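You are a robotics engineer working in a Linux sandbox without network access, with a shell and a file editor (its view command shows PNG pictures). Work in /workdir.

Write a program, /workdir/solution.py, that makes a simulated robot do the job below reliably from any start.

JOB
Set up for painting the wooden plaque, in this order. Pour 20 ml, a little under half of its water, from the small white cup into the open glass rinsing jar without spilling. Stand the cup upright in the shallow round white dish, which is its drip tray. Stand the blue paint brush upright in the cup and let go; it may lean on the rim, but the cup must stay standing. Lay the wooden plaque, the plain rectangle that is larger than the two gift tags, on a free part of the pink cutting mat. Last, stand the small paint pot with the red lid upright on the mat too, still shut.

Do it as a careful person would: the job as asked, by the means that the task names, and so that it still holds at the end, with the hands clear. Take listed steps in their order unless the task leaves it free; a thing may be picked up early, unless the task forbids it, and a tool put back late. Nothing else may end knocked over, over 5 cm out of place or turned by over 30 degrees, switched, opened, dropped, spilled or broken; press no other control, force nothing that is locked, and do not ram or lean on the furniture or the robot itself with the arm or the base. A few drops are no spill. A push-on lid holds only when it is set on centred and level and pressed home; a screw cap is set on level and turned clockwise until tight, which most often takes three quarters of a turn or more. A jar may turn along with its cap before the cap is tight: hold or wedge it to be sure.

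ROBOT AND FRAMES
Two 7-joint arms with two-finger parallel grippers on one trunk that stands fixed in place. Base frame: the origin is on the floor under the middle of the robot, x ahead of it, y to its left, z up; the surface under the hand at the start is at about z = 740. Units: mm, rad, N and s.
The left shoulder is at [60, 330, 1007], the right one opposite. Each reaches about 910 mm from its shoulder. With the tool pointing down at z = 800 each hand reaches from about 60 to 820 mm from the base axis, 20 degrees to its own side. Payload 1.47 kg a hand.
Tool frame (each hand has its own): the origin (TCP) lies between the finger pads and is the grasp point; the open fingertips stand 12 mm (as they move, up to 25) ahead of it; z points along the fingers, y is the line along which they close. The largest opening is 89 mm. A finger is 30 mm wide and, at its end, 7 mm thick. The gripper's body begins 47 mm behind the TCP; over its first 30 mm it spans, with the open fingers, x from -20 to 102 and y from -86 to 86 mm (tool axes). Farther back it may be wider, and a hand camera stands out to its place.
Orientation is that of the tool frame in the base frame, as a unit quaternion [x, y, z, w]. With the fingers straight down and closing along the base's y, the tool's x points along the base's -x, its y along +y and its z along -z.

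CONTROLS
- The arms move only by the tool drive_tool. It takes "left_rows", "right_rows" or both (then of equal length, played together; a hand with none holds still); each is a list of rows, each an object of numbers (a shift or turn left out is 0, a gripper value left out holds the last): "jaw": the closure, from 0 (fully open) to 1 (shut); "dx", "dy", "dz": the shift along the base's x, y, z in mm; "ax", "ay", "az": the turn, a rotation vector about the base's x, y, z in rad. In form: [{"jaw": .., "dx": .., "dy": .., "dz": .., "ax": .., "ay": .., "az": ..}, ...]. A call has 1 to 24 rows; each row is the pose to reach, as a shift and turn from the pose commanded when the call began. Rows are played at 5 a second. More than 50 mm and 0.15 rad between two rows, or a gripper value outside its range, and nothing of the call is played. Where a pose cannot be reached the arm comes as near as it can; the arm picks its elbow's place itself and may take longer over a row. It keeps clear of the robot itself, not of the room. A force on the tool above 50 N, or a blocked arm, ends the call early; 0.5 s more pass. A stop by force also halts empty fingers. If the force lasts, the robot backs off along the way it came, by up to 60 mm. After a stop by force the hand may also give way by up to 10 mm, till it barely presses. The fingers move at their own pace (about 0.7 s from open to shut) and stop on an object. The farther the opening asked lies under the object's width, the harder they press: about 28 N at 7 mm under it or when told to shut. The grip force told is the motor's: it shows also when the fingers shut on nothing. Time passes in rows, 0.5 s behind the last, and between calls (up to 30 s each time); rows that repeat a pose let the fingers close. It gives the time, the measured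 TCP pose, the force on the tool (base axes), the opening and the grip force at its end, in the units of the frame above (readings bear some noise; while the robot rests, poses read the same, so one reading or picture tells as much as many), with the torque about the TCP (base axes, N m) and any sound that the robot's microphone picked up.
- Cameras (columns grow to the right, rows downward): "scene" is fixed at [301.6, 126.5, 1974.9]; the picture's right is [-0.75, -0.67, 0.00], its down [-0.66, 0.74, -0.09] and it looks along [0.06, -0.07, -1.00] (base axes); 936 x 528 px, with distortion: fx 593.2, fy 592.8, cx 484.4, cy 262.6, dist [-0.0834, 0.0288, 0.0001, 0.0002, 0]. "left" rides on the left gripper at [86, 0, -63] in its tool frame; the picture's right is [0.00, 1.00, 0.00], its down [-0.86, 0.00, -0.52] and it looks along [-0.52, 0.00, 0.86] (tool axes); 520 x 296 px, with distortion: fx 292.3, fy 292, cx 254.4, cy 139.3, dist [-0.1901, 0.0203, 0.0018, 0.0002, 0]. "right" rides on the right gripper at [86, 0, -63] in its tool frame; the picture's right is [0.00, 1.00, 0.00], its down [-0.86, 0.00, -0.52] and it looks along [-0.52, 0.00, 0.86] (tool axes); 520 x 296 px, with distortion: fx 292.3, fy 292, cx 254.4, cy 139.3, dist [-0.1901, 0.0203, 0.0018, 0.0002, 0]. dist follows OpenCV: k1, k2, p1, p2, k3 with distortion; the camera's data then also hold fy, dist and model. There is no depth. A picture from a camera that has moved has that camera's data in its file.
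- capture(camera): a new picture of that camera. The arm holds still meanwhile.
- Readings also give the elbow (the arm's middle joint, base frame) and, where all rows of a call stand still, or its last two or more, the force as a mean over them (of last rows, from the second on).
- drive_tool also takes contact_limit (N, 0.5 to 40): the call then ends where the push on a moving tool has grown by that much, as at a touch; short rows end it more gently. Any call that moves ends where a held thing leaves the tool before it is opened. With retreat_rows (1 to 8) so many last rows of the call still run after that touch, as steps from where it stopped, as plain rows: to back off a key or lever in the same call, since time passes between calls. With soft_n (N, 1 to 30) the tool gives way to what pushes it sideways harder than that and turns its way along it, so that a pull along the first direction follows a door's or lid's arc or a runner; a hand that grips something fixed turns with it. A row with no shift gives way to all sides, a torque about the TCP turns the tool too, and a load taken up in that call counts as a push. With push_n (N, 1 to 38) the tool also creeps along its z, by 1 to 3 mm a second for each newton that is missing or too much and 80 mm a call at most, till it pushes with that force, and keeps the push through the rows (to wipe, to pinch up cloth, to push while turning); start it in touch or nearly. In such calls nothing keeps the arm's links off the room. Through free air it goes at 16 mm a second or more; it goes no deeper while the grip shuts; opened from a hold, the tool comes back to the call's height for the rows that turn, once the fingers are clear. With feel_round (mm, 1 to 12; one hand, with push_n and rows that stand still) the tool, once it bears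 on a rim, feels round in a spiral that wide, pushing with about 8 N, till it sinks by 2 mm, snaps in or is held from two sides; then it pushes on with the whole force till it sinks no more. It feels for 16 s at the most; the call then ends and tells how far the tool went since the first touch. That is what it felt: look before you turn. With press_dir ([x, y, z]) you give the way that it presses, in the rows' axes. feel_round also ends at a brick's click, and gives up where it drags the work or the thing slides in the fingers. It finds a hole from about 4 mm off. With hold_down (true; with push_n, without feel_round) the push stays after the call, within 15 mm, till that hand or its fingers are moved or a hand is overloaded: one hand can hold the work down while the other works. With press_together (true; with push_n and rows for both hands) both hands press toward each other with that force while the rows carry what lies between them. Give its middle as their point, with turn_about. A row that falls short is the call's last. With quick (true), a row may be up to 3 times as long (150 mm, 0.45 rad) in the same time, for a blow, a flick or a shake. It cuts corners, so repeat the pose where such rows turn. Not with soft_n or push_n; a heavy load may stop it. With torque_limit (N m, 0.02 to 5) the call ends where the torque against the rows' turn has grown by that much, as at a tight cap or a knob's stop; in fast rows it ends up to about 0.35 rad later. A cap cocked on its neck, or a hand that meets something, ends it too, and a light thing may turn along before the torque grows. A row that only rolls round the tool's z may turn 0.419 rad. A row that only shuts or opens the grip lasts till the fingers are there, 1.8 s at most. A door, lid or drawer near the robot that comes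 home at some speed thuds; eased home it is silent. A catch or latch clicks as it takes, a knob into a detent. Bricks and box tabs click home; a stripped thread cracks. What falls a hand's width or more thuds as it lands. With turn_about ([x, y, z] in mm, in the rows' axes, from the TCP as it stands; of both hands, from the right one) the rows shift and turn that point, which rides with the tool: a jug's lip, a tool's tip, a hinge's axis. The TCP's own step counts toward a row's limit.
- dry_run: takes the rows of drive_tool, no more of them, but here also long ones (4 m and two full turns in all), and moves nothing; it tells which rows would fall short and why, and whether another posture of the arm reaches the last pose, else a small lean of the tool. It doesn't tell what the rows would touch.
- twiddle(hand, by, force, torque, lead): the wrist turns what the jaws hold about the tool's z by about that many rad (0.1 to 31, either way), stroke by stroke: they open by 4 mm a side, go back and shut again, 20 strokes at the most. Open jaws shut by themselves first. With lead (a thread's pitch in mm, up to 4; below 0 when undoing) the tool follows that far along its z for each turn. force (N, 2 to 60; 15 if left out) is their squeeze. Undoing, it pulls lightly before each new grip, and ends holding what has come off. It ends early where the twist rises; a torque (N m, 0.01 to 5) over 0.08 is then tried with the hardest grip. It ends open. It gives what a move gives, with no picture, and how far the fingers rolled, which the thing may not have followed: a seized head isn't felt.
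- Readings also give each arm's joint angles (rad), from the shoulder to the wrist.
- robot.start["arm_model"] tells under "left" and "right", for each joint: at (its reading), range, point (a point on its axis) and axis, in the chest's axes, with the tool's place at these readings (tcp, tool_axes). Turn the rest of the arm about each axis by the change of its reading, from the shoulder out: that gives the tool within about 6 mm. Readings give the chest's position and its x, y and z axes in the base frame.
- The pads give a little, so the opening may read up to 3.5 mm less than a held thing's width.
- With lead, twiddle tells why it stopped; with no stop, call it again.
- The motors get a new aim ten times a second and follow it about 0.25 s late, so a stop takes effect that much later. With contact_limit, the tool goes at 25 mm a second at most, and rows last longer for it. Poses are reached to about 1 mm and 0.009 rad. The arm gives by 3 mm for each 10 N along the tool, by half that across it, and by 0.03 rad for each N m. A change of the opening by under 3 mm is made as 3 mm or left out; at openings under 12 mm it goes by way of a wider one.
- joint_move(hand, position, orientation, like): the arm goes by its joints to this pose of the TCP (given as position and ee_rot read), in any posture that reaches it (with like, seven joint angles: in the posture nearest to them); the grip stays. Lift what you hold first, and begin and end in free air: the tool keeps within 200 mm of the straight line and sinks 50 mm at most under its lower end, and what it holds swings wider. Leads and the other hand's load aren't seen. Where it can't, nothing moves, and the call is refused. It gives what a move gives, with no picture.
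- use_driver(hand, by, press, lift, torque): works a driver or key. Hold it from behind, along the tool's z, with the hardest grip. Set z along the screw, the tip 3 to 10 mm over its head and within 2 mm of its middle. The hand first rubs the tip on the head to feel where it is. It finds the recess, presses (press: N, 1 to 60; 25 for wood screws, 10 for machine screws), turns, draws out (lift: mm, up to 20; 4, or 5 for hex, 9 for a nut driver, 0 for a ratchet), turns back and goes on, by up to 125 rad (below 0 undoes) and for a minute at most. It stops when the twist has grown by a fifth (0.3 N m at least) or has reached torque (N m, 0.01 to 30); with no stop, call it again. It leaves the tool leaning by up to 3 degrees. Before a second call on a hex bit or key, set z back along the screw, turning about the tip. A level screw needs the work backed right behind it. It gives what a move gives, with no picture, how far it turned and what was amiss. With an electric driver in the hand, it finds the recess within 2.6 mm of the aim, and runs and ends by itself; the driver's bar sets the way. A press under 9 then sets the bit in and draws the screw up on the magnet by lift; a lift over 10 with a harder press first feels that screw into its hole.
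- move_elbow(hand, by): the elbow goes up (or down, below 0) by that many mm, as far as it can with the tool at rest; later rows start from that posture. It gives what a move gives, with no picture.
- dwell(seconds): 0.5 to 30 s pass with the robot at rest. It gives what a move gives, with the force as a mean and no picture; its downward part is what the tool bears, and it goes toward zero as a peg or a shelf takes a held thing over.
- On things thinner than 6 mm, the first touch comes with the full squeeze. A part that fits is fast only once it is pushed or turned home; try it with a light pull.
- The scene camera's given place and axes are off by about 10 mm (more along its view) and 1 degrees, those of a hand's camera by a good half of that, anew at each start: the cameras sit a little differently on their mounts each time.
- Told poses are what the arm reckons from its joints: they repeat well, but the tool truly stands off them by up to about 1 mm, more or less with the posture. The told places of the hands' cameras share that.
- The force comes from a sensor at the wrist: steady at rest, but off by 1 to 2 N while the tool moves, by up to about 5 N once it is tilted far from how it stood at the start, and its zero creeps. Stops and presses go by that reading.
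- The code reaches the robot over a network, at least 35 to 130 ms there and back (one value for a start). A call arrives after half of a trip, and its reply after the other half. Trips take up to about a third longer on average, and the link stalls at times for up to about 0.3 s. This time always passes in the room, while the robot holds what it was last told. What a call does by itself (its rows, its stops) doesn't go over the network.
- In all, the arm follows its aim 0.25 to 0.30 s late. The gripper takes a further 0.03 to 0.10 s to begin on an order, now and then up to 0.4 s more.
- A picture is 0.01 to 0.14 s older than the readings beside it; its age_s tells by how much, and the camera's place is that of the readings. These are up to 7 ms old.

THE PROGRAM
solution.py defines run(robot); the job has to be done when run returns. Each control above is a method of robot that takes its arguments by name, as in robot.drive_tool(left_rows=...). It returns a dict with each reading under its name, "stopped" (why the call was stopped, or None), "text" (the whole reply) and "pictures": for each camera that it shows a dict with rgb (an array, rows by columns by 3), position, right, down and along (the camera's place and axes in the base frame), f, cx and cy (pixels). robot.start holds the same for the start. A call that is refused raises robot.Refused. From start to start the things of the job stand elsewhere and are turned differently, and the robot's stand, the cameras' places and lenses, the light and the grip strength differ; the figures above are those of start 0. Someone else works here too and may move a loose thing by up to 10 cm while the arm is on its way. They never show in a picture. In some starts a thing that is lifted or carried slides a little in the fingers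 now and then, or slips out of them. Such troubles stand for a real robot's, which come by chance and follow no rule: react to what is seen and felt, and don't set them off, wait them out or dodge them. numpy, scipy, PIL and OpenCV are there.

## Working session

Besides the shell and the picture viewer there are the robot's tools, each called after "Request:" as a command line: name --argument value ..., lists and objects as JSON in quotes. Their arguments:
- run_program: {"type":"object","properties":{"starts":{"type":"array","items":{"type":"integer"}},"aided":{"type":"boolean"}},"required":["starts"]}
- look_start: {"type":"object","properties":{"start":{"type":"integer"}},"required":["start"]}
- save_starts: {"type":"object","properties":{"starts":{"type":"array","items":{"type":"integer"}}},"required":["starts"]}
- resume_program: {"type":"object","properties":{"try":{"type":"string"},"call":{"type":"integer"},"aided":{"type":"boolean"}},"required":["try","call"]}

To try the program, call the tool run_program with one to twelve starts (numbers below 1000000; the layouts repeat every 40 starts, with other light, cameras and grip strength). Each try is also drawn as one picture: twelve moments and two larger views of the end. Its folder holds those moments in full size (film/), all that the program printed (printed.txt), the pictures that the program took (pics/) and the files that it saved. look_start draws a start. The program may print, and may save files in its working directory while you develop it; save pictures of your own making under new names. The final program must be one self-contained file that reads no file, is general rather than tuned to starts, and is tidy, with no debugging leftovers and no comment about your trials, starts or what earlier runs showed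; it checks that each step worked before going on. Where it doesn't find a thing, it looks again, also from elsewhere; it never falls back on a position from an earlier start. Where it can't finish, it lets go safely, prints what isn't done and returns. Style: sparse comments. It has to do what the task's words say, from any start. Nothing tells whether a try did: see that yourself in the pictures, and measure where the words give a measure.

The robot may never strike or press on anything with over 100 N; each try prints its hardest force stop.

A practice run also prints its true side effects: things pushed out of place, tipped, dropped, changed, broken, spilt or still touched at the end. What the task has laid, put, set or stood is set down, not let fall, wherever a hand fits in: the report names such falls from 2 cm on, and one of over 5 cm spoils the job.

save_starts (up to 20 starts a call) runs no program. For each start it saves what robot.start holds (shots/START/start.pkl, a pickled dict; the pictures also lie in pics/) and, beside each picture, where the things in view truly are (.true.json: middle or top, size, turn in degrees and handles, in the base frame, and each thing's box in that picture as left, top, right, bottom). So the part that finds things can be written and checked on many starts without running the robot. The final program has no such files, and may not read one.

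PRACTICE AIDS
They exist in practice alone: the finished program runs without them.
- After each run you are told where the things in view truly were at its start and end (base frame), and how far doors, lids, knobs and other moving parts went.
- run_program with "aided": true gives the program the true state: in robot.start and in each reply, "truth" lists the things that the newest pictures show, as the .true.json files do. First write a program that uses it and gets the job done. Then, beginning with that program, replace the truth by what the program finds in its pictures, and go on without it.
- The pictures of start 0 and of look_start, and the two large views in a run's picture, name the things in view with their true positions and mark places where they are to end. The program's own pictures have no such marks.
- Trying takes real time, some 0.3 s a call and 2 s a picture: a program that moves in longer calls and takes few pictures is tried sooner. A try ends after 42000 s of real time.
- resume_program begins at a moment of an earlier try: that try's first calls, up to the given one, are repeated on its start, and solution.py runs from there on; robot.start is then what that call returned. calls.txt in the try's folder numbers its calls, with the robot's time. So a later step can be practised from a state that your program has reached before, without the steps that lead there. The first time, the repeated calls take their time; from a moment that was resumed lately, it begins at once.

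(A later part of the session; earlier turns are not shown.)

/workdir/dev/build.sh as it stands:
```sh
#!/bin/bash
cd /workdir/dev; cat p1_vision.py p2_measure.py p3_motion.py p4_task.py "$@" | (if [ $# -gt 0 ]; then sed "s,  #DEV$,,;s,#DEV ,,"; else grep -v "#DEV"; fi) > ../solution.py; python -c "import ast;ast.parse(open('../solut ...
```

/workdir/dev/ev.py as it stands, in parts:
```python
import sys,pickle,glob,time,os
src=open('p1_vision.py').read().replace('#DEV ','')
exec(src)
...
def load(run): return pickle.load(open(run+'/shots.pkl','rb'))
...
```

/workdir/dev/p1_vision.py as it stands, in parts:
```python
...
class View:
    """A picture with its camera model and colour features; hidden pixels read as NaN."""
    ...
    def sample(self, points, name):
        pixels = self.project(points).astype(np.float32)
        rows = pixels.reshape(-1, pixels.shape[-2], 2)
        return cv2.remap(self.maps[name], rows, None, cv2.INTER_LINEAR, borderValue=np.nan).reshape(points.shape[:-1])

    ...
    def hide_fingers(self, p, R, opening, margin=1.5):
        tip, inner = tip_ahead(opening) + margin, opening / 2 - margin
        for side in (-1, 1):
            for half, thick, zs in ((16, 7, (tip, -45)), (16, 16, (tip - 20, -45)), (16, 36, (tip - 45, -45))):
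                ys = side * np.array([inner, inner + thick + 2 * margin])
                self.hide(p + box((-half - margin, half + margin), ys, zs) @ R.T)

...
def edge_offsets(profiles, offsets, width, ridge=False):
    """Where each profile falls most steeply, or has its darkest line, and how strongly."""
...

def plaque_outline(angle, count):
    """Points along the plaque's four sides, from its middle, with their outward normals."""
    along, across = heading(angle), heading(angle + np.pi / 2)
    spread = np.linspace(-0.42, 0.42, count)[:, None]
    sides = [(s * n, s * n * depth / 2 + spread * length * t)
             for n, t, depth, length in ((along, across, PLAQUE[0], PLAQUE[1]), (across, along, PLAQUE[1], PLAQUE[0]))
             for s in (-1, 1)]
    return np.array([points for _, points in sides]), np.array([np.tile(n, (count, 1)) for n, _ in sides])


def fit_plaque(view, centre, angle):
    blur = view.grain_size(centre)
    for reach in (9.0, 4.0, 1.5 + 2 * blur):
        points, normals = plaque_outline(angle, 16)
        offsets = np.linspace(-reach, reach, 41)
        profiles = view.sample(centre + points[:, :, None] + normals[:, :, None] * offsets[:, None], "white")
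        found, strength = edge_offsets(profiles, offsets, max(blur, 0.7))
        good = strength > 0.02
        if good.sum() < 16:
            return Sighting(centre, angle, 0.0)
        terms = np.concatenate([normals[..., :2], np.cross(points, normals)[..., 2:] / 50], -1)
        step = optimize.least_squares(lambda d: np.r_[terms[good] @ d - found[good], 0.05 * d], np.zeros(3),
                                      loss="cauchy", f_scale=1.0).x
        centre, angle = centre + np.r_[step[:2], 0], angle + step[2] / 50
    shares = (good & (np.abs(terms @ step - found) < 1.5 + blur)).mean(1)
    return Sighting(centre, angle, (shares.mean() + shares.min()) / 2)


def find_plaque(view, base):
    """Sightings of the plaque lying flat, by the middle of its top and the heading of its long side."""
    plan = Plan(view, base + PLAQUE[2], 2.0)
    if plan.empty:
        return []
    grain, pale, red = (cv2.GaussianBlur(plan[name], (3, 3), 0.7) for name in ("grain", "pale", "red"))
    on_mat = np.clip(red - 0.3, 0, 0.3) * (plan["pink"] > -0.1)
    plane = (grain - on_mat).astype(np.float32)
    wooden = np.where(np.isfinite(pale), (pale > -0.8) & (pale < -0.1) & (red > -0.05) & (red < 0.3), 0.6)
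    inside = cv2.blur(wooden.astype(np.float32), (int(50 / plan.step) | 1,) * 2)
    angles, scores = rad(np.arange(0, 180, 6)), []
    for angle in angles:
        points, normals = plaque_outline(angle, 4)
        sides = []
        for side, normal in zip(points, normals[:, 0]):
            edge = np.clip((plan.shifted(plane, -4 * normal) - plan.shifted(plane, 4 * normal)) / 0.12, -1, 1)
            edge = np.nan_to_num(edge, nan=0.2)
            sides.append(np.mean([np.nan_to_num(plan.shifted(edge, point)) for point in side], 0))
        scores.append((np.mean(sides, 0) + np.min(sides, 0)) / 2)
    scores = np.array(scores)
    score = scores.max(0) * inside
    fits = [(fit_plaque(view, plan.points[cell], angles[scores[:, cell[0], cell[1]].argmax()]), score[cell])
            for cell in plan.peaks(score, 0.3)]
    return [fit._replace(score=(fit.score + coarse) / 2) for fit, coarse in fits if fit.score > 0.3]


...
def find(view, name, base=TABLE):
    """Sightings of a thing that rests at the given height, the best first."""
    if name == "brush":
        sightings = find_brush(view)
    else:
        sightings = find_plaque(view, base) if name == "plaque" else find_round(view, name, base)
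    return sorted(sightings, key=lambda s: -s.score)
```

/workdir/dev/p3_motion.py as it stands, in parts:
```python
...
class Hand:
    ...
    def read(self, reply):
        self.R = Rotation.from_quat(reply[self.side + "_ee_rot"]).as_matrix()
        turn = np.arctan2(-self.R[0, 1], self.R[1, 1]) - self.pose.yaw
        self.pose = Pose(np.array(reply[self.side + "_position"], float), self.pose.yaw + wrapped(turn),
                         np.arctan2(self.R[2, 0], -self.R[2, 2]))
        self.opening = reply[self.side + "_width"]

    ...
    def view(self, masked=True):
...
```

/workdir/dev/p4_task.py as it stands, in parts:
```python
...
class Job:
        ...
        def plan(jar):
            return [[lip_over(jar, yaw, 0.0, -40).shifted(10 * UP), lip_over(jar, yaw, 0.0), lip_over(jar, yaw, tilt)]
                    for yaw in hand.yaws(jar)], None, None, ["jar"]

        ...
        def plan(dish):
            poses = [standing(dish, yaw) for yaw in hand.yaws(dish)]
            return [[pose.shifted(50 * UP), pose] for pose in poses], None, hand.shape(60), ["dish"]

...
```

Request:
run_program --starts '[0,2,3,4,5,6]' --aided true

```text
start 0: the program ran to its end; ended at 308 s after 229 calls; force stops 0; side effects: none; picture: runs/016_start0/film.png
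truly, at the start (base frame, mm): cup of clean water middle [316.0, -384.0, 770.0], turned 141.0 degrees; rinsing jar middle [350.0, -24.0, 782.0], turned 100.0 degrees; bead dish middle [520.0, -200.0, 752.0], turned -90.0 degrees; paint brush middle [360.0, 177.0, 745.0], turned -148.0 degrees; water cup top [316.0, -384.0, 744.0], turned 141.0 degrees; wooden plaque middle [391.0, 422.0, 743.0], turned 37.0 degrees; pink cutting mat top [750.0, 300.0, 742.0], turned -90.0 degrees; paint pot middle [510.0, 0.0, 760.0], turned -90.0 degrees; paint pot lid middle [510.0, 0.0, 776.0], turned -90.0 degrees; wooden gift tag middle [615.0, -200.0, 741.0], turned -96.0 degrees; wooden gift tag middle [610.0, -295.0, 741.0], turned -85.0 degrees; paper folding stick middle [635.0, -75.0, 743.0], turned -4.0 degrees; paper strip middle [650.0, 36.0, 740.0], its own corners [[552.0, 72.0, 740.0], [745.0, -10.0, 740.0], [749.0, -1.0, 740.0], [556.0, 81.0, 740.0]], 100% lying open; glue stick cap middle [755.0, -65.0, 816.0], turned -90.0 degrees
truly, at the end (base frame, mm): cup of clean water middle [316.0, -384.0, 770.0], turned 141.0 degrees; rinsing jar middle [350.0, -24.0, 782.0], turned 100.0 degrees; bead dish middle [520.0, -200.0, 752.0], turned -90.0 degrees; paint brush middle [323.0, -408.0, 828.0], turned 105.0 degrees; water cup top [316.0, -384.0, 744.0], turned 141.0 degrees; wooden plaque middle [669.0, 141.0, 745.0], turned 0.0 degrees; pink cutting mat top [750.0, 300.0, 742.0], turned -90.0 degrees; paint pot middle [510.0, 0.0, 760.0], turned -90.0 degrees
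Setback: the pot is not where it was seen
Setback: the pot is not where it was seen
Setback: the pot is not where it was seen
Setback: the pot is not where it was seen
Setback: the pot is not where it was seen
Not done: standing the pot on the mat

start 2: the program ran to its end; ended at 293 s after 229 calls; force stops 0; side effects: none; picture: runs/016_start2/film.png
truly, at the start (base frame, mm): cup of clean water middle [372.0, -347.0, 770.0], turned 160.0 degrees; rinsing jar middle [247.0, -26.0, 782.0], turned -59.0 degrees; bead dish middle [332.0, -225.0, 752.0], turned 136.0 degrees; paint brush middle [218.0, 167.0, 745.0], turned 84.0 degrees; water cup top [372.0, -347.0, 744.0], turned 160.0 degrees; wooden plaque middle [320.0, 115.0, 743.0], turned -120.0 degrees; pink cutting mat top [650.0, 350.0, 742.0], turned -90.0 degrees; paint pot middle [410.0, 50.0, 760.0], turned -90.0 degrees; paint pot lid middle [410.0, 50.0, 776.0], turned -90.0 degrees; wooden gift tag middle [510.0, -245.0, 741.0], turned -85.0 degrees; wooden gift tag middle [515.0, -150.0, 741.0], turned -96.0 degrees; paper strip middle [550.0, 86.0, 740.0], its own corners [[452.0, 122.0, 740.0], [645.0, 40.0, 740.0], [649.0, 49.0, 740.0], [456.0, 131.0, 740.0]], 100% lying open; green-backed scouring sponge middle [630.0, -375.0, 756.0]; paper folding stick middle [535.0, -25.0, 743.0], turned -4.0 degrees; glue stick cap middle [655.0, -15.0, 816.0], turned -90.0 degrees
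truly, at the end (base frame, mm): cup of clean water middle [372.0, -347.0, 770.0], turned 160.0 degrees; rinsing jar middle [247.0, -26.0, 782.0], turned -59.0 degrees; bead dish middle [332.0, -225.0, 752.0], turned 136.0 degrees; paint brush middle [372.0, -373.0, 828.0], turned 89.0 degrees; wooden plaque middle [566.0, 188.0, 745.0], turned 0.0 degrees; pink cutting mat top [650.0, 350.0, 742.0], turned -90.0 degrees; paint pot middle [410.0, 50.0, 760.0], turned -90.0 degrees
Setback: the pot is not where it was seen
Setback: the pot is not where it was seen
Setback: the pot is not where it was seen
Setback: the pot is not where it was seen
Setback: the pot is not where it was seen
Not done: standing the pot on the mat

start 3: the program ran to its end; ended at 336 s after 253 calls; force stops 0; side effects: none; picture: runs/016_start3/film.png
truly, at the start (base frame, mm): cup of clean water middle [445.0, -368.0, 770.0], turned 177.0 degrees; rinsing jar middle [321.0, -161.0, 782.0], turned 167.0 degrees; bead dish middle [323.0, -351.0, 752.0], turned -139.0 degrees; paint brush middle [289.0, 7.0, 745.0], turned 93.0 degrees; water cup top [445.0, -368.0, 744.0], turned 177.0 degrees; wooden plaque middle [369.0, 289.0, 743.0], turned -41.0 degrees; pink cutting mat top [700.0, 250.0, 742.0], turned -90.0 degrees; paint pot middle [460.0, -50.0, 760.0], turned -90.0 degrees; paint pot lid middle [460.0, -50.0, 776.0], turned -90.0 degrees; wooden gift tag middle [560.0, -345.0, 741.0], turned -85.0 degrees; wooden gift tag middle [565.0, -250.0, 741.0], turned -96.0 degrees; paper strip middle [600.0, -14.0, 740.0], its own corners [[502.0, 22.0, 740.0], [695.0, -60.0, 740.0], [699.0, -51.0, 740.0], [506.0, 31.0, 740.0]], 100% lying open;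 paper folding stick middle [585.0, -125.0, 743.0], turned -4.0 degrees; glue stick cap middle [705.0, -115.0, 816.0], turned -90.0 degrees
truly, at the end (base frame, mm): cup of clean water middle [445.0, -365.0, 770.0], turned 177.0 degrees; rinsing jar middle [321.0, -161.0, 782.0], turned 167.0 degrees; bead dish middle [323.0, -351.0, 752.0], turned -139.0 degrees; paint brush middle [447.0, -391.0, 828.0], turned 93.0 degrees; wooden plaque middle [618.0, 88.0, 745.0], turned 0.0 degrees; pink cutting mat top [700.0, 250.0, 742.0], turned -90.0 degrees; paint pot middle [460.0, -50.0, 760.0], turned -90.0 degrees
Setback: the fingers missed the brush
Setback: the pot is not where it was seen
Setback: the pot is not where it was seen
Setback: the pot is not where it was seen
Setback: the pot is not where it was seen
Setback: the pot is not where it was seen
Not done: standing the pot on the mat

start 4: the program ran to its end; ended at 318 s after 226 calls; force stops 0; side effects: none; picture: runs/016_start4/film.png
truly, at the start (base frame, mm): cup of clean water middle [275.0, -166.0, 770.0], turned -89.0 degrees; rinsing jar middle [371.0, 79.0, 782.0], turned 19.0 degrees; bead dish middle [398.0, -403.0, 752.0], turned 97.0 degrees; paint brush middle [320.0, -15.0, 745.0], turned 166.0 degrees; water cup top [275.0, -166.0, 744.0], turned -89.0 degrees; wooden plaque middle [416.0, 222.0, 743.0], turned 13.0 degrees; pink cutting mat top [700.0, 300.0, 742.0], turned -90.0 degrees; paint pot middle [460.0, 0.0, 760.0], turned -90.0 degrees; paint pot lid middle [460.0, 0.0, 776.0], turned -90.0 degrees; wooden gift tag middle [565.0, -200.0, 741.0], turned -96.0 degrees; paper folding stick middle [585.0, -75.0, 743.0], turned -4.0 degrees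; wooden gift tag middle [560.0, -295.0, 741.0], turned -85.0 degrees
truly, at the end (base frame, mm): cup of clean water middle [275.0, -166.0, 770.0], turned -89.0 degrees; rinsing jar middle [371.0, 79.0, 782.0], turned 19.0 degrees; bead dish middle [398.0, -403.0, 752.0], turned 97.0 degrees; paint brush middle [297.0, -178.0, 828.0], turned 153.0 degrees; water cup top [275.0, -166.0, 744.0], turned -89.0 degrees; wooden plaque middle [618.0, 140.0, 745.0], turned 0.0 degrees; pink cutting mat top [700.0, 300.0, 742.0], turned -90.0 degrees; paint pot middle [460.0, 0.0, 760.0], turned -90.0 degrees
Setback: the plaque is not where it was set down
Setback: the left hand does not find the plaque
Setback: the right hand has no free way
Setback: the left hand does not find the plaque
Setback: the right hand has no free way
Not done: laying the plaque on the mat, standing the pot on the mat

start 5: the program ran to its end; ended at 176 s after 107 calls; force stops 0; side effects: none; picture: runs/016_start5/film.png
truly, at the start (base frame, mm): cup of clean water middle [430.0, -453.0, 770.0], turned 117.0 degrees; rinsing jar middle [303.0, -178.0, 782.0], turned 19.0 degrees; bead dish middle [420.0, -250.0, 752.0], turned -90.0 degrees; paint brush middle [216.0, -122.0, 745.0], turned -101.0 degrees; water cup top [430.0, -453.0, 744.0], turned 117.0 degrees; wooden plaque middle [333.0, 394.0, 743.0], turned -139.0 degrees; pink cutting mat top [650.0, 250.0, 742.0], turned -90.0 degrees; paint pot middle [410.0, -50.0, 760.0], turned -90.0 degrees; wooden gift tag middle [515.0, -250.0, 741.0], turned -96.0 degrees; paint pot lid middle [410.0, -50.0, 776.0], turned -90.0 degrees; wooden gift tag middle [510.0, -345.0, 741.0], turned -85.0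 degrees; paper folding stick middle [535.0, -125.0, 743.0], turned -4.0 degrees; glue stick cap middle [655.0, -115.0, 816.0], turned -90.0 degrees; paper strip middle [550.0, -14.0, 740.0], its own corners [[452.0, 22.0, 740.0], [645.0, -60.0, 740.0], [649.0, -51.0, 740.0], [456.0, 31.0, 740.0]], 100% lying open; glue stick middle [655.0, -115.0, 778.0], turned -90.0 degrees; eraser middle [650.0, -190.0, 745.0], turned -22.0 degrees
truly, at the end (base frame, mm): cup of clean water middle [430.0, -453.0, 770.0], turned 117.0 degrees; rinsing jar middle [303.0, -178.0, 782.0], turned 19.0 degrees; bead dish middle [420.0, -250.0, 752.0], turned -90.0 degrees; paint brush middle [235.0, -170.0, 745.0], turned -102.0 degrees; water cup top [430.0, -453.0, 744.0], turned 117.0 degrees; wooden plaque middle [333.0, 394.0, 743.0], turned -139.0 degrees; pink cutting mat top [650.0, 250.0, 742.0], turned -90.0 degrees; paint pot middle [410.0, -50.0, 760.0], turned -90.0 degrees; perforated card middle [545.0, 685.0, 742.0], its own corners [[467.0, 782.0, 740.0], [474.0, 582.0, 740.0], [624.0, 588.0, 740.0], [617.0, 787.0, 740.0]], 100% lying open; wooden gift tag middle [510.0, -345.0, 741.0], turned -85.0 degrees
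Setback: the fingers missed the brush
Setback: the right hand has no free way
Setback: the left hand has no free way
Setback: the right hand has no free way
Setback: the left hand has no free way
Not done: standing the brush in the cup, laying the plaque on the mat, standing the pot on the mat

start 6: the program ran to its end; ended at 219 s after 143 calls; force stops 0; side effects: none; picture: runs/016_start6/film.png
truly, at the start (base frame, mm): cup of clean water middle [413.0, -244.0, 770.0], turned 113.0 degrees; rinsing jar middle [324.0, -130.0, 782.0], turned -173.0 degrees; bead dish middle [487.0, -486.0, 752.0], turned -117.0 degrees; paint brush middle [384.0, 29.0, 745.0], turned -103.0 degrees; water cup top [413.0, -244.0, 744.0], turned 113.0 degrees; wooden plaque middle [343.0, 251.0, 743.0], turned -168.0 degrees; pink cutting mat top [750.0, 200.0, 742.0], turned -90.0 degrees; paint pot middle [510.0, -100.0, 760.0], turned -90.0 degrees; paint pot lid middle [510.0, -100.0, 776.0], turned -90.0 degrees; wooden gift tag middle [615.0, -300.0, 741.0], turned -96.0 degrees; wooden gift tag middle [610.0, -395.0, 741.0], turned -85.0 degrees; paper folding stick middle [635.0, -175.0, 743.0], turned -4.0 degrees
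truly, at the end (base frame, mm): cup of clean water middle [413.0, -244.0, 770.0], turned 113.0 degrees; rinsing jar middle [324.0, -130.0, 782.0], turned -173.0 degrees; bead dish middle [487.0, -486.0, 752.0], turned -117.0 degrees; paint brush middle [394.0, -227.0, 827.0], turned -44.0 degrees; wooden plaque middle [667.0, 39.0, 745.0], turned -179.0 degrees; pink cutting mat top [750.0, 200.0, 742.0], turned -90.0 degrees; paint pot middle [634.0, 320.0, 762.0], turned -91.0 degrees
truly, parts that move: punch drawer slides from 0 (shut) to 92 (open) mm: 0 at the start, 0 to 0 on the way, 0 at the end
Done; about 0.0 ml poured.
```

```bash
cd /workdir/runs && cut -c1-200 016_start0/log.txt | grep -n -A14 "take( L pot" | head -20; cut -c1-200 016_start4/log.txt | grep -A8 "> check_on_mat"; cut -c1-220 016_start5/log.txt | grep -v "drive\|note(" | sed -n '20,60p'; cat ../dev/sheet.py
```

```text
156: 169.1  > take( L pot S([510.7   0.  782. ] a0 s1.00))
157- 172.0    drive L 5  [511.1  -0.  852.1] w 88.8 j [ 0.6  0.4  0.   1.8 -0.   0.9  1.2] 
158- 172.0   approach = [<[511   0 852] y210 l0> <[511   0 772] y210 l0>]
159- 172.0   pic 29 left
160- 172.0   note(  [pot]) = {pot:S([510.6   0.2 782. ] a0 s1.00)}
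161- 173.2   drive L 1  [510.4   0.1 851.4] w 80.0 j [ 0.6  0.4  0.   1.8 -0.   0.9  1.2] 
162- 174.0   drive L 1  [510.4  -0.  851.5] w 80.0 j [ 0.6  0.4  0.   1.8 -0.   0.9  1.2] 
163- 177.8   drive L 6 4 [510.9   0.4 771.5] w 80.0 j [ 0.6  0.6  0.   1.9 -0.   0.7  1.2] 
164- 177.8    pic 30 left
165- 177.8   !! confirm( L pot [510.6   0.2 782. ]) Moved('the pot is not where it was seen')
166: 177.8  !! take( L pot S([510.7   0.  782. ] a0 s1.00)) Moved('the pot is not where it was seen')
167- 177.8 !! put_on_mat( L pot) Moved('the pot is not where it was seen')
168- 177.8 > recover( L)
169- 178.8  dwell R 0  [ 289.6 -580.1 1056.8] w 88.8 j [-0.8 -0.5 -0.   2.2 -0.   1.4 -2. ] 
170- 179.9  drive L 1  [510.9   0.3 771.9] w 88.8 j [ 0.6  0.6  0.   1.9 -0.   0.7  1.2] 
171- 181.3  drive L 4  [510.6   0.8 845.3] w 88.8 j [ 0.6  0.4  0.   1.8 -0.   0.9  1.2] 
172- 182.7   drive L 4  [ 510.6    0.8 1014.7] w 88.8 j [ 0.6  0.3  0.   1.6 -0.   1.3  1.2] 
173- 182.7  approach = [<[ 511    1 1015] y210 l0>]
174- 187.1  joint L 0  [ 289.5  580.3 1057.2] w 88.8 j [-0.8 -0.5 -0.   2.2 -0.   1.4 -2. ] 
175- 187.1 > recover( R)
 151.8  > check_on_mat( L plaque)
 153.5    drive L 5  [600.6 140.2 885.3] w 88.8 j [ 0.3  0.2  0.1  2.1 -0.3  0.5  0.6] 
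 153.5   approach = [<[601 140 885] y180 l20>]
 153.5   pic 25 left wooden plaque@[618. 140. 745.] tilt0 yaw0.0
 153.5   note(  [plaque]) = {}
 153.5  !! check_on_mat( L plaque) Snag('the plaque is not where it was set down')
 153.5 !! put_on_mat( L plaque) Snag('the plaque is not where it was set down')
 153.5 > recover( L)
 154.9  dwell R 0  [ 290.4 -579.2 1056.7] w 88.8 j [-0.8 -0.5 -0.   2.2 -0.   1.4 -2. ] 
  61.6  pic 11 right
  61.6  calibrate = [-0.6  7.7  3.3  0.  -0.   0. ]
  61.6 > pour_and_stand( R)
  61.6 > stand_brush( R)
  76.0  joint R 0  [ 399.3 -270.1 1047.2] w 88.8 j [ 0.2 -0.5 -0.   2.3 -0.   1.3 -1.6] 10s
  76.0  > locate( R brush)
  78.9   approach = [<[ 231 -129  881] y-30 l20>]
  78.9   pic 12 right
  78.9  < locate = S([ 216.9 -122.3  744.5] a259 s0.96)
  78.9  > take( R brush S([ 216.9 -122.3  744.5] a259 s0.96))
  90.5   approach = [<[ 221 -103  839] y-281 l30> <[ 221 -103  769] y-281 l30>]
  90.5   pic 13 right
  99.2  !! take( R brush S([ 216.9 -122.3  744.5] a259 s0.96)) Snag('the fingers missed the brush')
  99.2 !! stand_brush( R) Snag('the fingers missed the brush')
  99.2 > recover( L)
 100.3  dwell R 0  [ 219.2 -102.6  769.9] w 0.0 j [ 1.4  0.2 -0.3  2.5 -0.1  1.   2.9] 
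 100.3 > recover( R)
 101.4  dwell R 0  [ 219.2 -102.6  769.9] w 0.0 j [ 1.4  0.2 -0.3  2.5 -0.1  1.   2.9] 
 106.8  approach = [<[ 219 -103 1015] y-281 l30>]
 113.2  joint R 0  [ 289.7 -579.4 1057.7] w 88.8 j [-0.8 -0.5 -0.   2.2 -0.   1.4 -2. ] 5s
 113.2 > stand_brush( R)
 115.9  joint R 0  [ 399.6 -270.8 1046.9] w 88.8 j [ 0.2 -0.5 -0.   2.2 -0.   1.4 -1.6] 
 115.9  > locate( R brush)
 119.6   approach = [<[ 230 -129  881] y-30 l20>]
 119.6   pic 14 right paint brush@[ 235. -170.  745.] tilt20 yaw-102.0
 122.5   approach = [<[ 206 -115 1019] y-30 l20>]
 122.5   pic 15 right
 126.4   approach = [<[ 249 -178  881] y-30 l20>]
 126.4   pic 16 right
 126.4  < locate = S([ 235.8 -170.8  744.5] a258 s0.95)
 126.4  > take( R brush S([ 235.8 -170.8  744.5] a258 s0.95))
 126.4   !! approach OutOfReach('the right hand has no free way')
 126.4  !! take( R brush S([ 235.8 -170.8  744.5] a258 s0.95)) OutOfReach('the right hand has no free way')
 126.4 !! stand_brush( R) OutOfReach('the right hand has no free way')
 126.4 > recover( L)
 128.6  dwell R 0  [ 249.5 -178.2  881.5] w 88.8 j [ 0.5 -0.5 -0.1  2.8  0.3  1.1 -2.3] 
 128.6 > recover( R)
 129.7  dwell R 0  [ 249.5 -178.2  881.5] w 88.8 j [ 0.5 -0.5 -0.1  2.8  0.3  1.1 -2.3] 
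 131.2  approach = [<[ 250 -178 1015] y-30 l21>]
 133.5  joint R 0  [ 290.  -580.3 1056.8] w 88.8 j [-0.8 -0.5 -0.   2.2 -0.   1.4 -2. ] 
 133.5 > stand_brush( L)
import sys,pickle,numpy as np,cv2
S=pickle.load(open(sys.argv[1]+'/shots.pkl','rb'))
idx=[int(i) for i in sys.argv[3].split(',')] if len(sys.argv)>3 and sys.argv[3][0].isdigit() else [i for i,s in enumerate(S) if s['cam']!='scene' and (len(sys.argv)<4 or s['tag'] in sys.argv[3].split(','))]
ims=[]
for i in idx:
    s=S[i]; im=cv2.resize(s['pic']['rgb'][...,::-1],(520,296)).copy(); cv2.putText(im,f"{i} {s['cam']} {s['tag']}",(4,14),0,.5,(0,255,255),1); ims.append(im)
c=3
while len(ims)%c: ims.append(ims[0]*0)
cv2.imwrite(sys.argv[2],np.vstack([np.hstack(ims[i:i+c]) for i in range(0,len(ims),c)]))
```

```bash
cd /workdir/dev && cat > multi.py <<'E'
import sys,pickle,numpy as np,cv2
ims=[]
for a in sys.argv[2:]:
    run,idx=a.split(':'); S=pickle.load(open(f'/workdir/runs/{run}/shots.pkl','rb'))
    for i in map(int,idx.split(',')):
        s=S[i]; im=cv2.resize(s['pic']['rgb'][...,::-1],(520,296)).copy(); cv2.putText(im,f"{run} {i} {s['cam']} {s['tag']}",(4,14),0,.45,(0,255,255),1); ims.append(im)
c=min(3,len(ims))
while len(ims)%c: ims.append(ims[0]*0)
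cv2.imwrite(sys.argv[1],np.vstack([np.hstack(ims[i:i+c]) for i in range(0,len(ims),c)]))
E
python multi.py /tmp/a.png 016_start0:30 016_start4:25,19 016_start5:16 016_start6:31,32
```

```text
Traceback (most recent call last):
  File "/workdir/dev/multi.py", line 6, in <module>
    s=S[i]; im=cv2.resize(s['pic']['rgb'][...,::-1],(520,296)).copy(); cv2.putText(im,f"{run} {i} {s['cam']} {s['tag']}",(4,14),0,.45,(0,255,255),1); ims.append(im)
      ~^^^
IndexError: list index out of range
```

View /tmp/a.png

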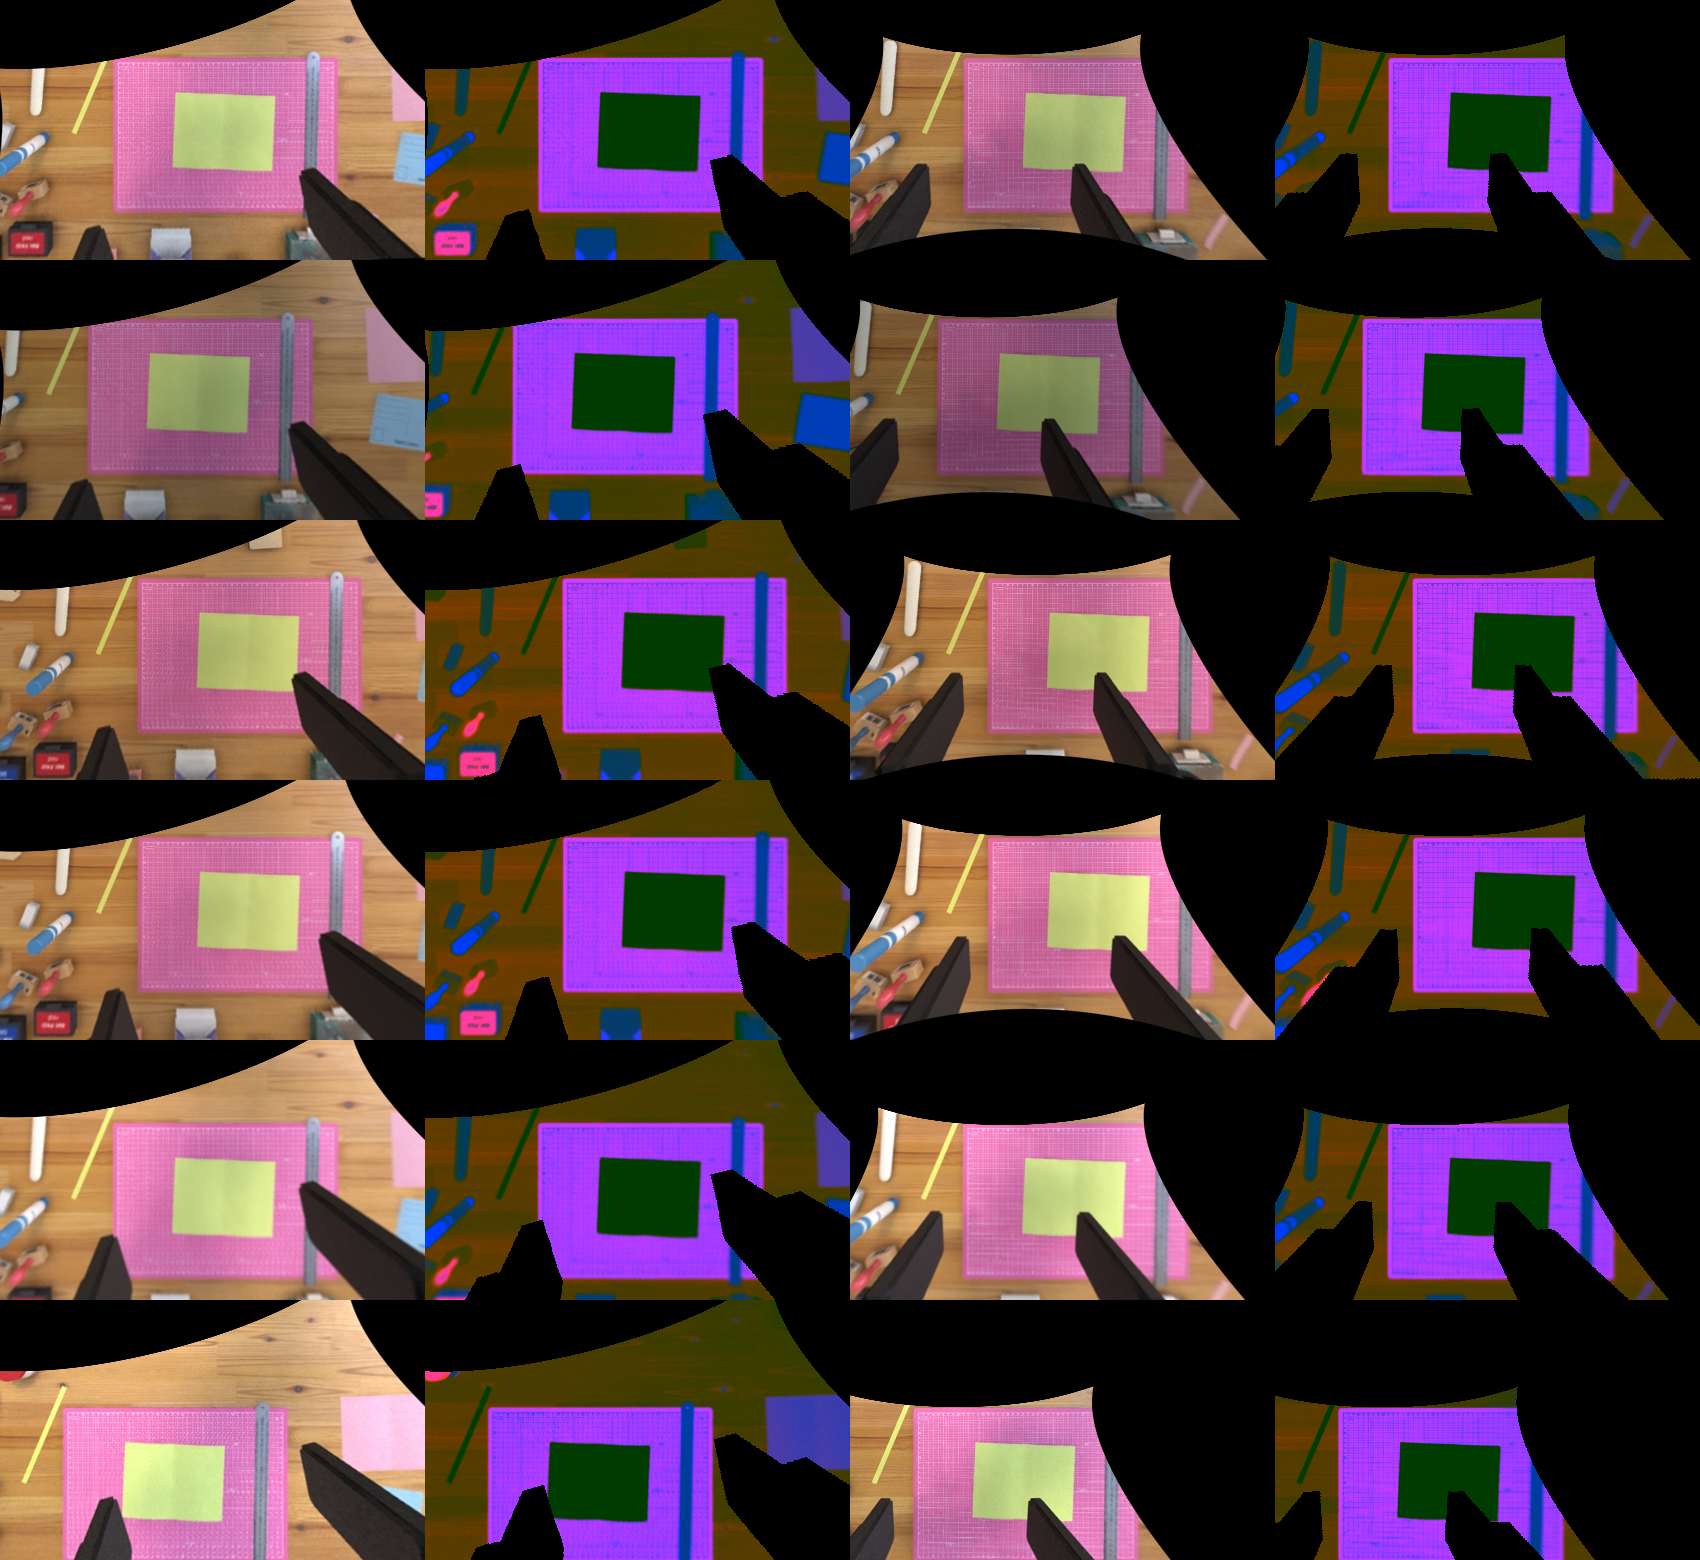

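```bash
cd /workdir/dev && python multi.py /tmp/b.png 016_start0:30 016_start4:25,19 016_start5:16 016_start6:30,31
```

```text
(no output)
```

View /tmp/b.png

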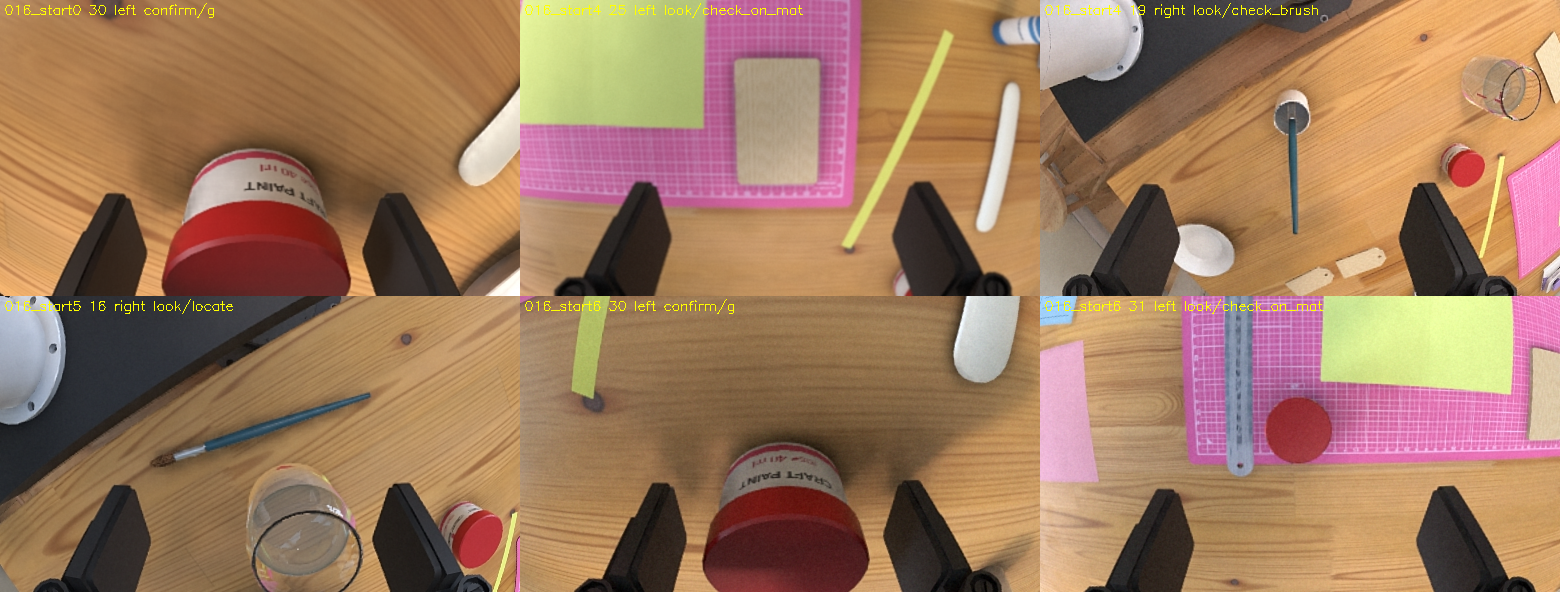

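```bash
cd /workdir/dev && python - <<'E'
s=open('p1_vision.py').read()
s=s.replace('''        profiles = view.sample(centre + points[:, :, None] + normals[:, :, None] * offsets[:, None], "white")
        found, strength = edge_offsets(profiles, offsets, max(blur, 0.7))
''','''        lines = centre + points[:, :, None] + normals[:, :, None] * offsets[:, None]
        found, strength = edge_offsets(view.sample(lines, "white") - 2 * off_wood(view, lines), offsets, max(blur, 0.7))
''')
s=s.replace('''    on_mat = np.clip(red - 0.3, 0, 0.3) * (plan["pink"] > -0.1)
    plane = (grain - on_mat).astype(np.float32)
''','''    plane = grain - cv2.GaussianBlur(off_wood(view, plan.points), (3, 3), 0.7)
''')
s=s.replace('''def plaque_outline(''','''def off_wood(view, points):
    """How far the colour is toward the pink of the mat or the green of the card on it."""
    return np.clip(2 * view.sample(points, "pink"), 0, 0.4) + np.clip(-4 * view.sample(points, "red"), 0, 0.3)


def plaque_outline(''')
open('p1_vision.py','w').write(s)
E
cat ev.py; python ev.py '../runs/008*' plaque 2>&1 | tail -15
```

```text
import sys,pickle,glob,time,os
src=open('p1_vision.py').read().replace('#DEV ','')
exec(src)
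np.set_printoptions(precision=2, suppress=True, linewidth=200)
NAMES={'cup':'cup of clean water','jar':'rinsing jar','dish':'bead dish','pot':'paint pot lid','plaque':'wooden plaque','brush':'paint brush'}
def load(run): return pickle.load(open(run+'/shots.pkl','rb'))
def mk(s,m=np.zeros(6),margin=1.5):
    v=View(s['pic'],m)
    if s['cam']!='scene': v.hide_fingers(s['p'],s['R'],s['w'],margin)
    return v
def mounts(run,S):
    f=run+'/mount.pkl'
    if not os.path.exists(f):
        pickle.dump({h:calibrate([mk(s,margin=9) for s in S if s['cam']==h and s['tag']=='survey']) for h in ('left','right')},open(f,'wb'))
    return dict(pickle.load(open(f,'rb')),scene=np.zeros(6))
def crop(s,v,c,id,sc):
    u=v.project(plane_grid((c[0]-70,c[0]+69.5,c[1]-70,c[1]+69.5),c[2],1.)).astype(np.float32)
    im=cv2.remap(s['pic']['rgb'][...,::-1].copy(),u,None,cv2.INTER_LINEAR); cv2.putText(im,f'{sc:.2f} {id[0][5:]} {id[1]}',(2,12),0,.45,(0,255,255)); return im
crops={}
if __name__=='__main__':
    names=sys.argv[2].split(',')
    st={n:dict(err=[],true=[],false=[],miss=[],rad=[]) for n in names}; tt={n:[] for n in names}
    for run in sorted(glob.glob(sys.argv[1])):
        S=load(run); M=mounts(run,S); T={}
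        for s in S:
            for t in s['truth'] or []: T.setdefault(t['name'],t)
        for i,s in enumerate(S):
            for t in s['truth'] or []: T[t['name']]=t
            v=mk(s,M[s['cam']])
            for n in names:
                t=T[NAMES[n]]; c=np.array(t['centre']); c[2]=t['foot_top_z'][1] if n!='brush' else 745
                t0=time.time(); F=find(v,n); tt[n].append(time.time()-t0)
                ok=False; id=(run[-7:].split('_')[-1],i,s['tag'])
                for f in F:
                    e=(f.at-c)[:2]; da=np.degrees(f.angle)-t['yaw']
                    da=(da+90)%180-90 if n=='plaque' else (da+180)%360-180 if n=='brush' else 0
                    if np.linalg.norm(e)<(45 if s['cam']=='scene' else 8) and abs(da)<10:
                        ok=True; st[n]['true'].append((round(f.score,2),id))
                        if s['cam']!='scene': st[n]['err'].append(np.r_[e,da,np.linalg.norm(c-v.p)])
                        if n in ROUND and np.linalg.norm(c-v.p)<260: fit_rim(v,n,f.at); st[n]['rad'].append(fit_rim.last)
                    else: crops.setdefault(n,[]).append((f.score,crop(s,v,f.at,id,f.score))); st[n]['false'].append((round(f.score,2),id,e.round().tolist(),round(da)))
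                r=ROUND[n].radius if n in ROUND else 50
                pts=c+circle(16)*r if n!='brush' else c+np.linspace(-80,80,16)[:,None]*heading(rad(t['yaw']))
                if not ok and np.isfinite(v.sample(pts,'light')).mean()>.95 and v.p[2]-c[2]>.6*np.linalg.norm(c-v.p): st[n]['miss'].append(id)
    for n in names:
        d=st[n]; E=np.array(d['err'] or [[0,0,0,0]]); d['true']=d['true'] or [(0,0)]; near=E[:,3]<280
        f=lambda L:str(L).replace('np.float64','').replace('np.float32','').replace("'",'').replace('start','s')
        print('==',n,'n',len(E),'t',np.mean(tt[n]).round(2),'rms',np.sqrt((E[:,:3]**2).mean(0)),'max',abs(E[:,:3]).max(0),'near max',abs(E[near,:3]).max(0) if near.any() else '','rad',np.mean(d['rad']).round(2) if d['rad'] else '',np.std(d['rad']).round(2) if d['rad'] else '')
        print(' score pct',np.percentile([x[0] for x in d['true']],[5,25,50]),'low',f(sorted(d['true'])[:3])); print(' false',len(d['false']),f(sorted(d['false'])[::-1][:5])); print(' miss',len(d['miss']),f(d['miss'][:8]))

    for n,L in crops.items():
        L=[x[1] for x in sorted(L,key=lambda x:-x[0])[:30]]; L+=[L[0]*0]*(-len(L)%10)
        cv2.imwrite(f'/tmp/false_{n}.png',np.vstack([np.hstack(L[i:i+10]) for i in range(0,len(L),10)]))
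== plaque n 107 t 0.37 rms [0.94 1.29 0.19] max [2.2  4.93 0.55] near max [1.84 4.93 0.36] rad  
 score pct [0.7 1.  1. ] low [((0.39), (s4, 8, jar)), ((0.42), (s6, 14, survey)), ((0.45), (s4, 12, survey))]
 false 134 [((0.66), (s10, 4, survey), [-59.0, -563.0], 26), ((0.61), (s4, 8, jar), [-67.0, -198.0], -13), ((0.61), (s15, 9, dish), [-220.0, -579.0], -16), ((0.61), (s15, 1, survey), [-177.0, -597.0], 48), ((0.59), (s15, 13, survey), [-177.0, -604.0], 76)]
 miss 0 []
```

```bash
cd /workdir/dev && cat > xl.py <<'E'
import sys,pickle,glob,time,os
exec((open('p1_vision.py').read()+open('p2_measure.py').read()+open('p3_motion.py').read()).replace('#DEV ',''))
np.set_printoptions(precision=2, suppress=True, linewidth=200)
TN={'cup':'cup of clean water','jar':'rinsing jar','dish':'bead dish','pot':'paint pot lid','plaque':'wooden plaque','brush':'paint brush'}
def load(run): return pickle.load(open(run+'/shots.pkl','rb'))
def mk(s,masked=True):
    v=View(s['pic'],s['mount'] if s.get('mount') is not None else np.zeros(6))
    if s['cam']!='scene' and masked: v.hide_fingers(s['p'],s['R'],s['w'])
    return v
def tr(s,n): return next((t for t in s['truth'] or [] if t['name']==TN[n]),None)
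E
cat > e1.py <<'E'
exec(open('xl.py').read())
for run in sorted(glob.glob('../runs/01[56]_*')):
    S=load(run)
    for i,s in enumerate(S):
        t=tr(s,'plaque')
        if t and s.get('mount') is not None and t['centre'][0]>540 and t['centre'][2]<746 and 'mat' in s['tag']:
            F=find(mk(s),'plaque',742.)
            print(run[-10:],i,s['tag'],[(f.at-t['centre'],round(np.degrees(f.angle)-t['yaw']),round(f.score,2)) for f in F[:2]])
E
python e1.py | sed 's/np.float64//g;s/array//g' | head -30
```

```text
015_start1 25 look/check_on_mat [(([-0.42, -1.11,  3.  ]), -180, (1.0)), (([-0.42, -1.11,  3.  ]), -180, (1.0))]
015_start1 26 look/spots_on_mat [(([-0.26, -0.75,  3.  ]), -180, (1.0)), (([-0.26, -0.75,  3.  ]), -180, (1.0))]
015_start1 27 look/spots_on_mat [(([-0.82, -0.26,  3.  ]), -180, (1.0)), (([-0.82, -0.26,  3.  ]), -180, (1.0))]
015_start1 31 look/check_on_mat []
016_start0 25 look/check_on_mat [(([-0.05, -0.65,  3.  ]), 0, (1.0)), (([-0.05, -0.65,  3.  ]), 0, (1.0))]
016_start0 26 look/spots_on_mat [(([-0.09,  0.27,  3.  ]), 0, (1.0)), (([-0.09,  0.27,  3.  ]), 0, (1.0))]
016_start0 27 look/spots_on_mat [(([ 0.4 , -0.17,  3.  ]), 0, (1.0)), (([ 0.4 , -0.17,  3.  ]), 0, (1.0))]
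016_start0 31 look/spots_on_mat [(([-0.06, -0.04,  3.  ]), 0, (1.0)), (([-0.06, -0.04,  3.  ]), 0, (1.0))]
016_start0 32 look/spots_on_mat [(([0.41, 0.39, 3.  ]), 0, (1.0)), (([0.42, 0.39, 3.  ]), 0, (1.0))]
016_start0 36 look/spots_on_mat [(([-0.06,  0.29,  3.  ]), 0, (1.0)), (([-0.06,  0.29,  3.  ]), 0, (1.0))]
016_start0 37 look/spots_on_mat [(([ 0.29, -0.08,  3.  ]), 0, (1.0)), (([ 0.29, -0.08,  3.  ]), 0, (1.0))]
016_start0 41 look/spots_on_mat [(([ 0.24, -0.06,  3.  ]), 0, (1.0)), (([ 0.24, -0.06,  3.  ]), 0, (1.0))]
016_start0 42 look/spots_on_mat [(([ 0.63, -0.01,  3.  ]), 0, (1.0)), (([ 0.63, -0.01,  3.  ]), 0, (1.0))]
016_start0 46 look/spots_on_mat [(([0.33, 0.16, 3.  ]), 0, (1.0)), (([0.33, 0.15, 3.  ]), 0, (1.0))]
016_start0 47 look/spots_on_mat [(([0.4 , 0.11, 3.  ]), 0, (1.0)), (([0.4 , 0.11, 3.  ]), 0, (1.0))]
016_start2 25 look/check_on_mat [(([-0.86,  0.22,  3.  ]), 0, (1.0)), (([-0.86,  0.22,  3.  ]), 0, (1.0))]
016_start2 26 look/spots_on_mat [(([-1.16,  0.14,  3.  ]), 0, (1.0)), (([-1.16,  0.14,  3.  ]), 0, (1.0))]
016_start2 27 look/spots_on_mat [(([-0.93,  0.4 ,  3.  ]), 0, (1.0)), (([-0.93,  0.4 ,  3.  ]), 0, (1.0))]
016_start2 31 look/spots_on_mat [(([-1.56, -0.01,  3.  ]), 0, (1.0)), (([-1.56, -0.01,  3.  ]), 0, (1.0))]
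016_start2 32 look/spots_on_mat [(([-0.93,  0.2 ,  3.  ]), 0, (1.0)), (([-0.93,  0.2 ,  3.  ]), 0, (1.0))]
016_start2 36 look/spots_on_mat [(([-1.23, -0.11,  3.  ]), 0, (1.0)), (([-1.23, -0.11,  3.  ]), 0, (1.0))]
016_start2 37 look/spots_on_mat [(([-0.65,  0.32,  3.  ]), 0, (1.0)), (([-0.65,  0.32,  3.  ]), 0, (1.0))]
016_start2 41 look/spots_on_mat [(([-1.25,  0.1 ,  3.  ]), 0, (1.0)), (([-1.25,  0.1 ,  3.  ]), 0, (1.0))]
016_start2 42 look/spots_on_mat [(([-0.97,  0.53,  3.  ]), 0, (1.0)), (([-0.97,  0.53,  3.  ]), 0, (1.0))]
016_start2 46 look/spots_on_mat [(([-0.78,  0.02,  3.  ]), 0, (1.0)), (([-0.78,  0.02,  3.  ]), 0, (1.0))]
016_start2 47 look/spots_on_mat [(([-0.78,  0.27,  3.  ]), 0, (1.0)), (([-0.78,  0.27,  3.  ]), 0, (1.0))]
016_start3 28 look/check_on_mat [(([0.43, 0.23, 3.  ]), 0, (1.0)), (([0.43, 0.23, 3.  ]), 0, (1.0))]
016_start3 29 look/spots_on_mat [(([ 0.47, -0.18,  3.  ]), 0, (1.0)), (([ 0.47, -0.18,  3.  ]), 0, (1.0))]
016_start3 30 look/spots_on_mat [(([ 0.68, -0.25,  3.  ]), 0, (1.0)), (([ 0.68, -0.25,  3.  ]), 0, (1.0))]
016_start3 34 look/spots_on_mat [(([-0.1 , -0.02,  3.  ]), 0, (1.0)), (([-0.1 , -0.02,  3.  ]), 0, (1.0))]
```

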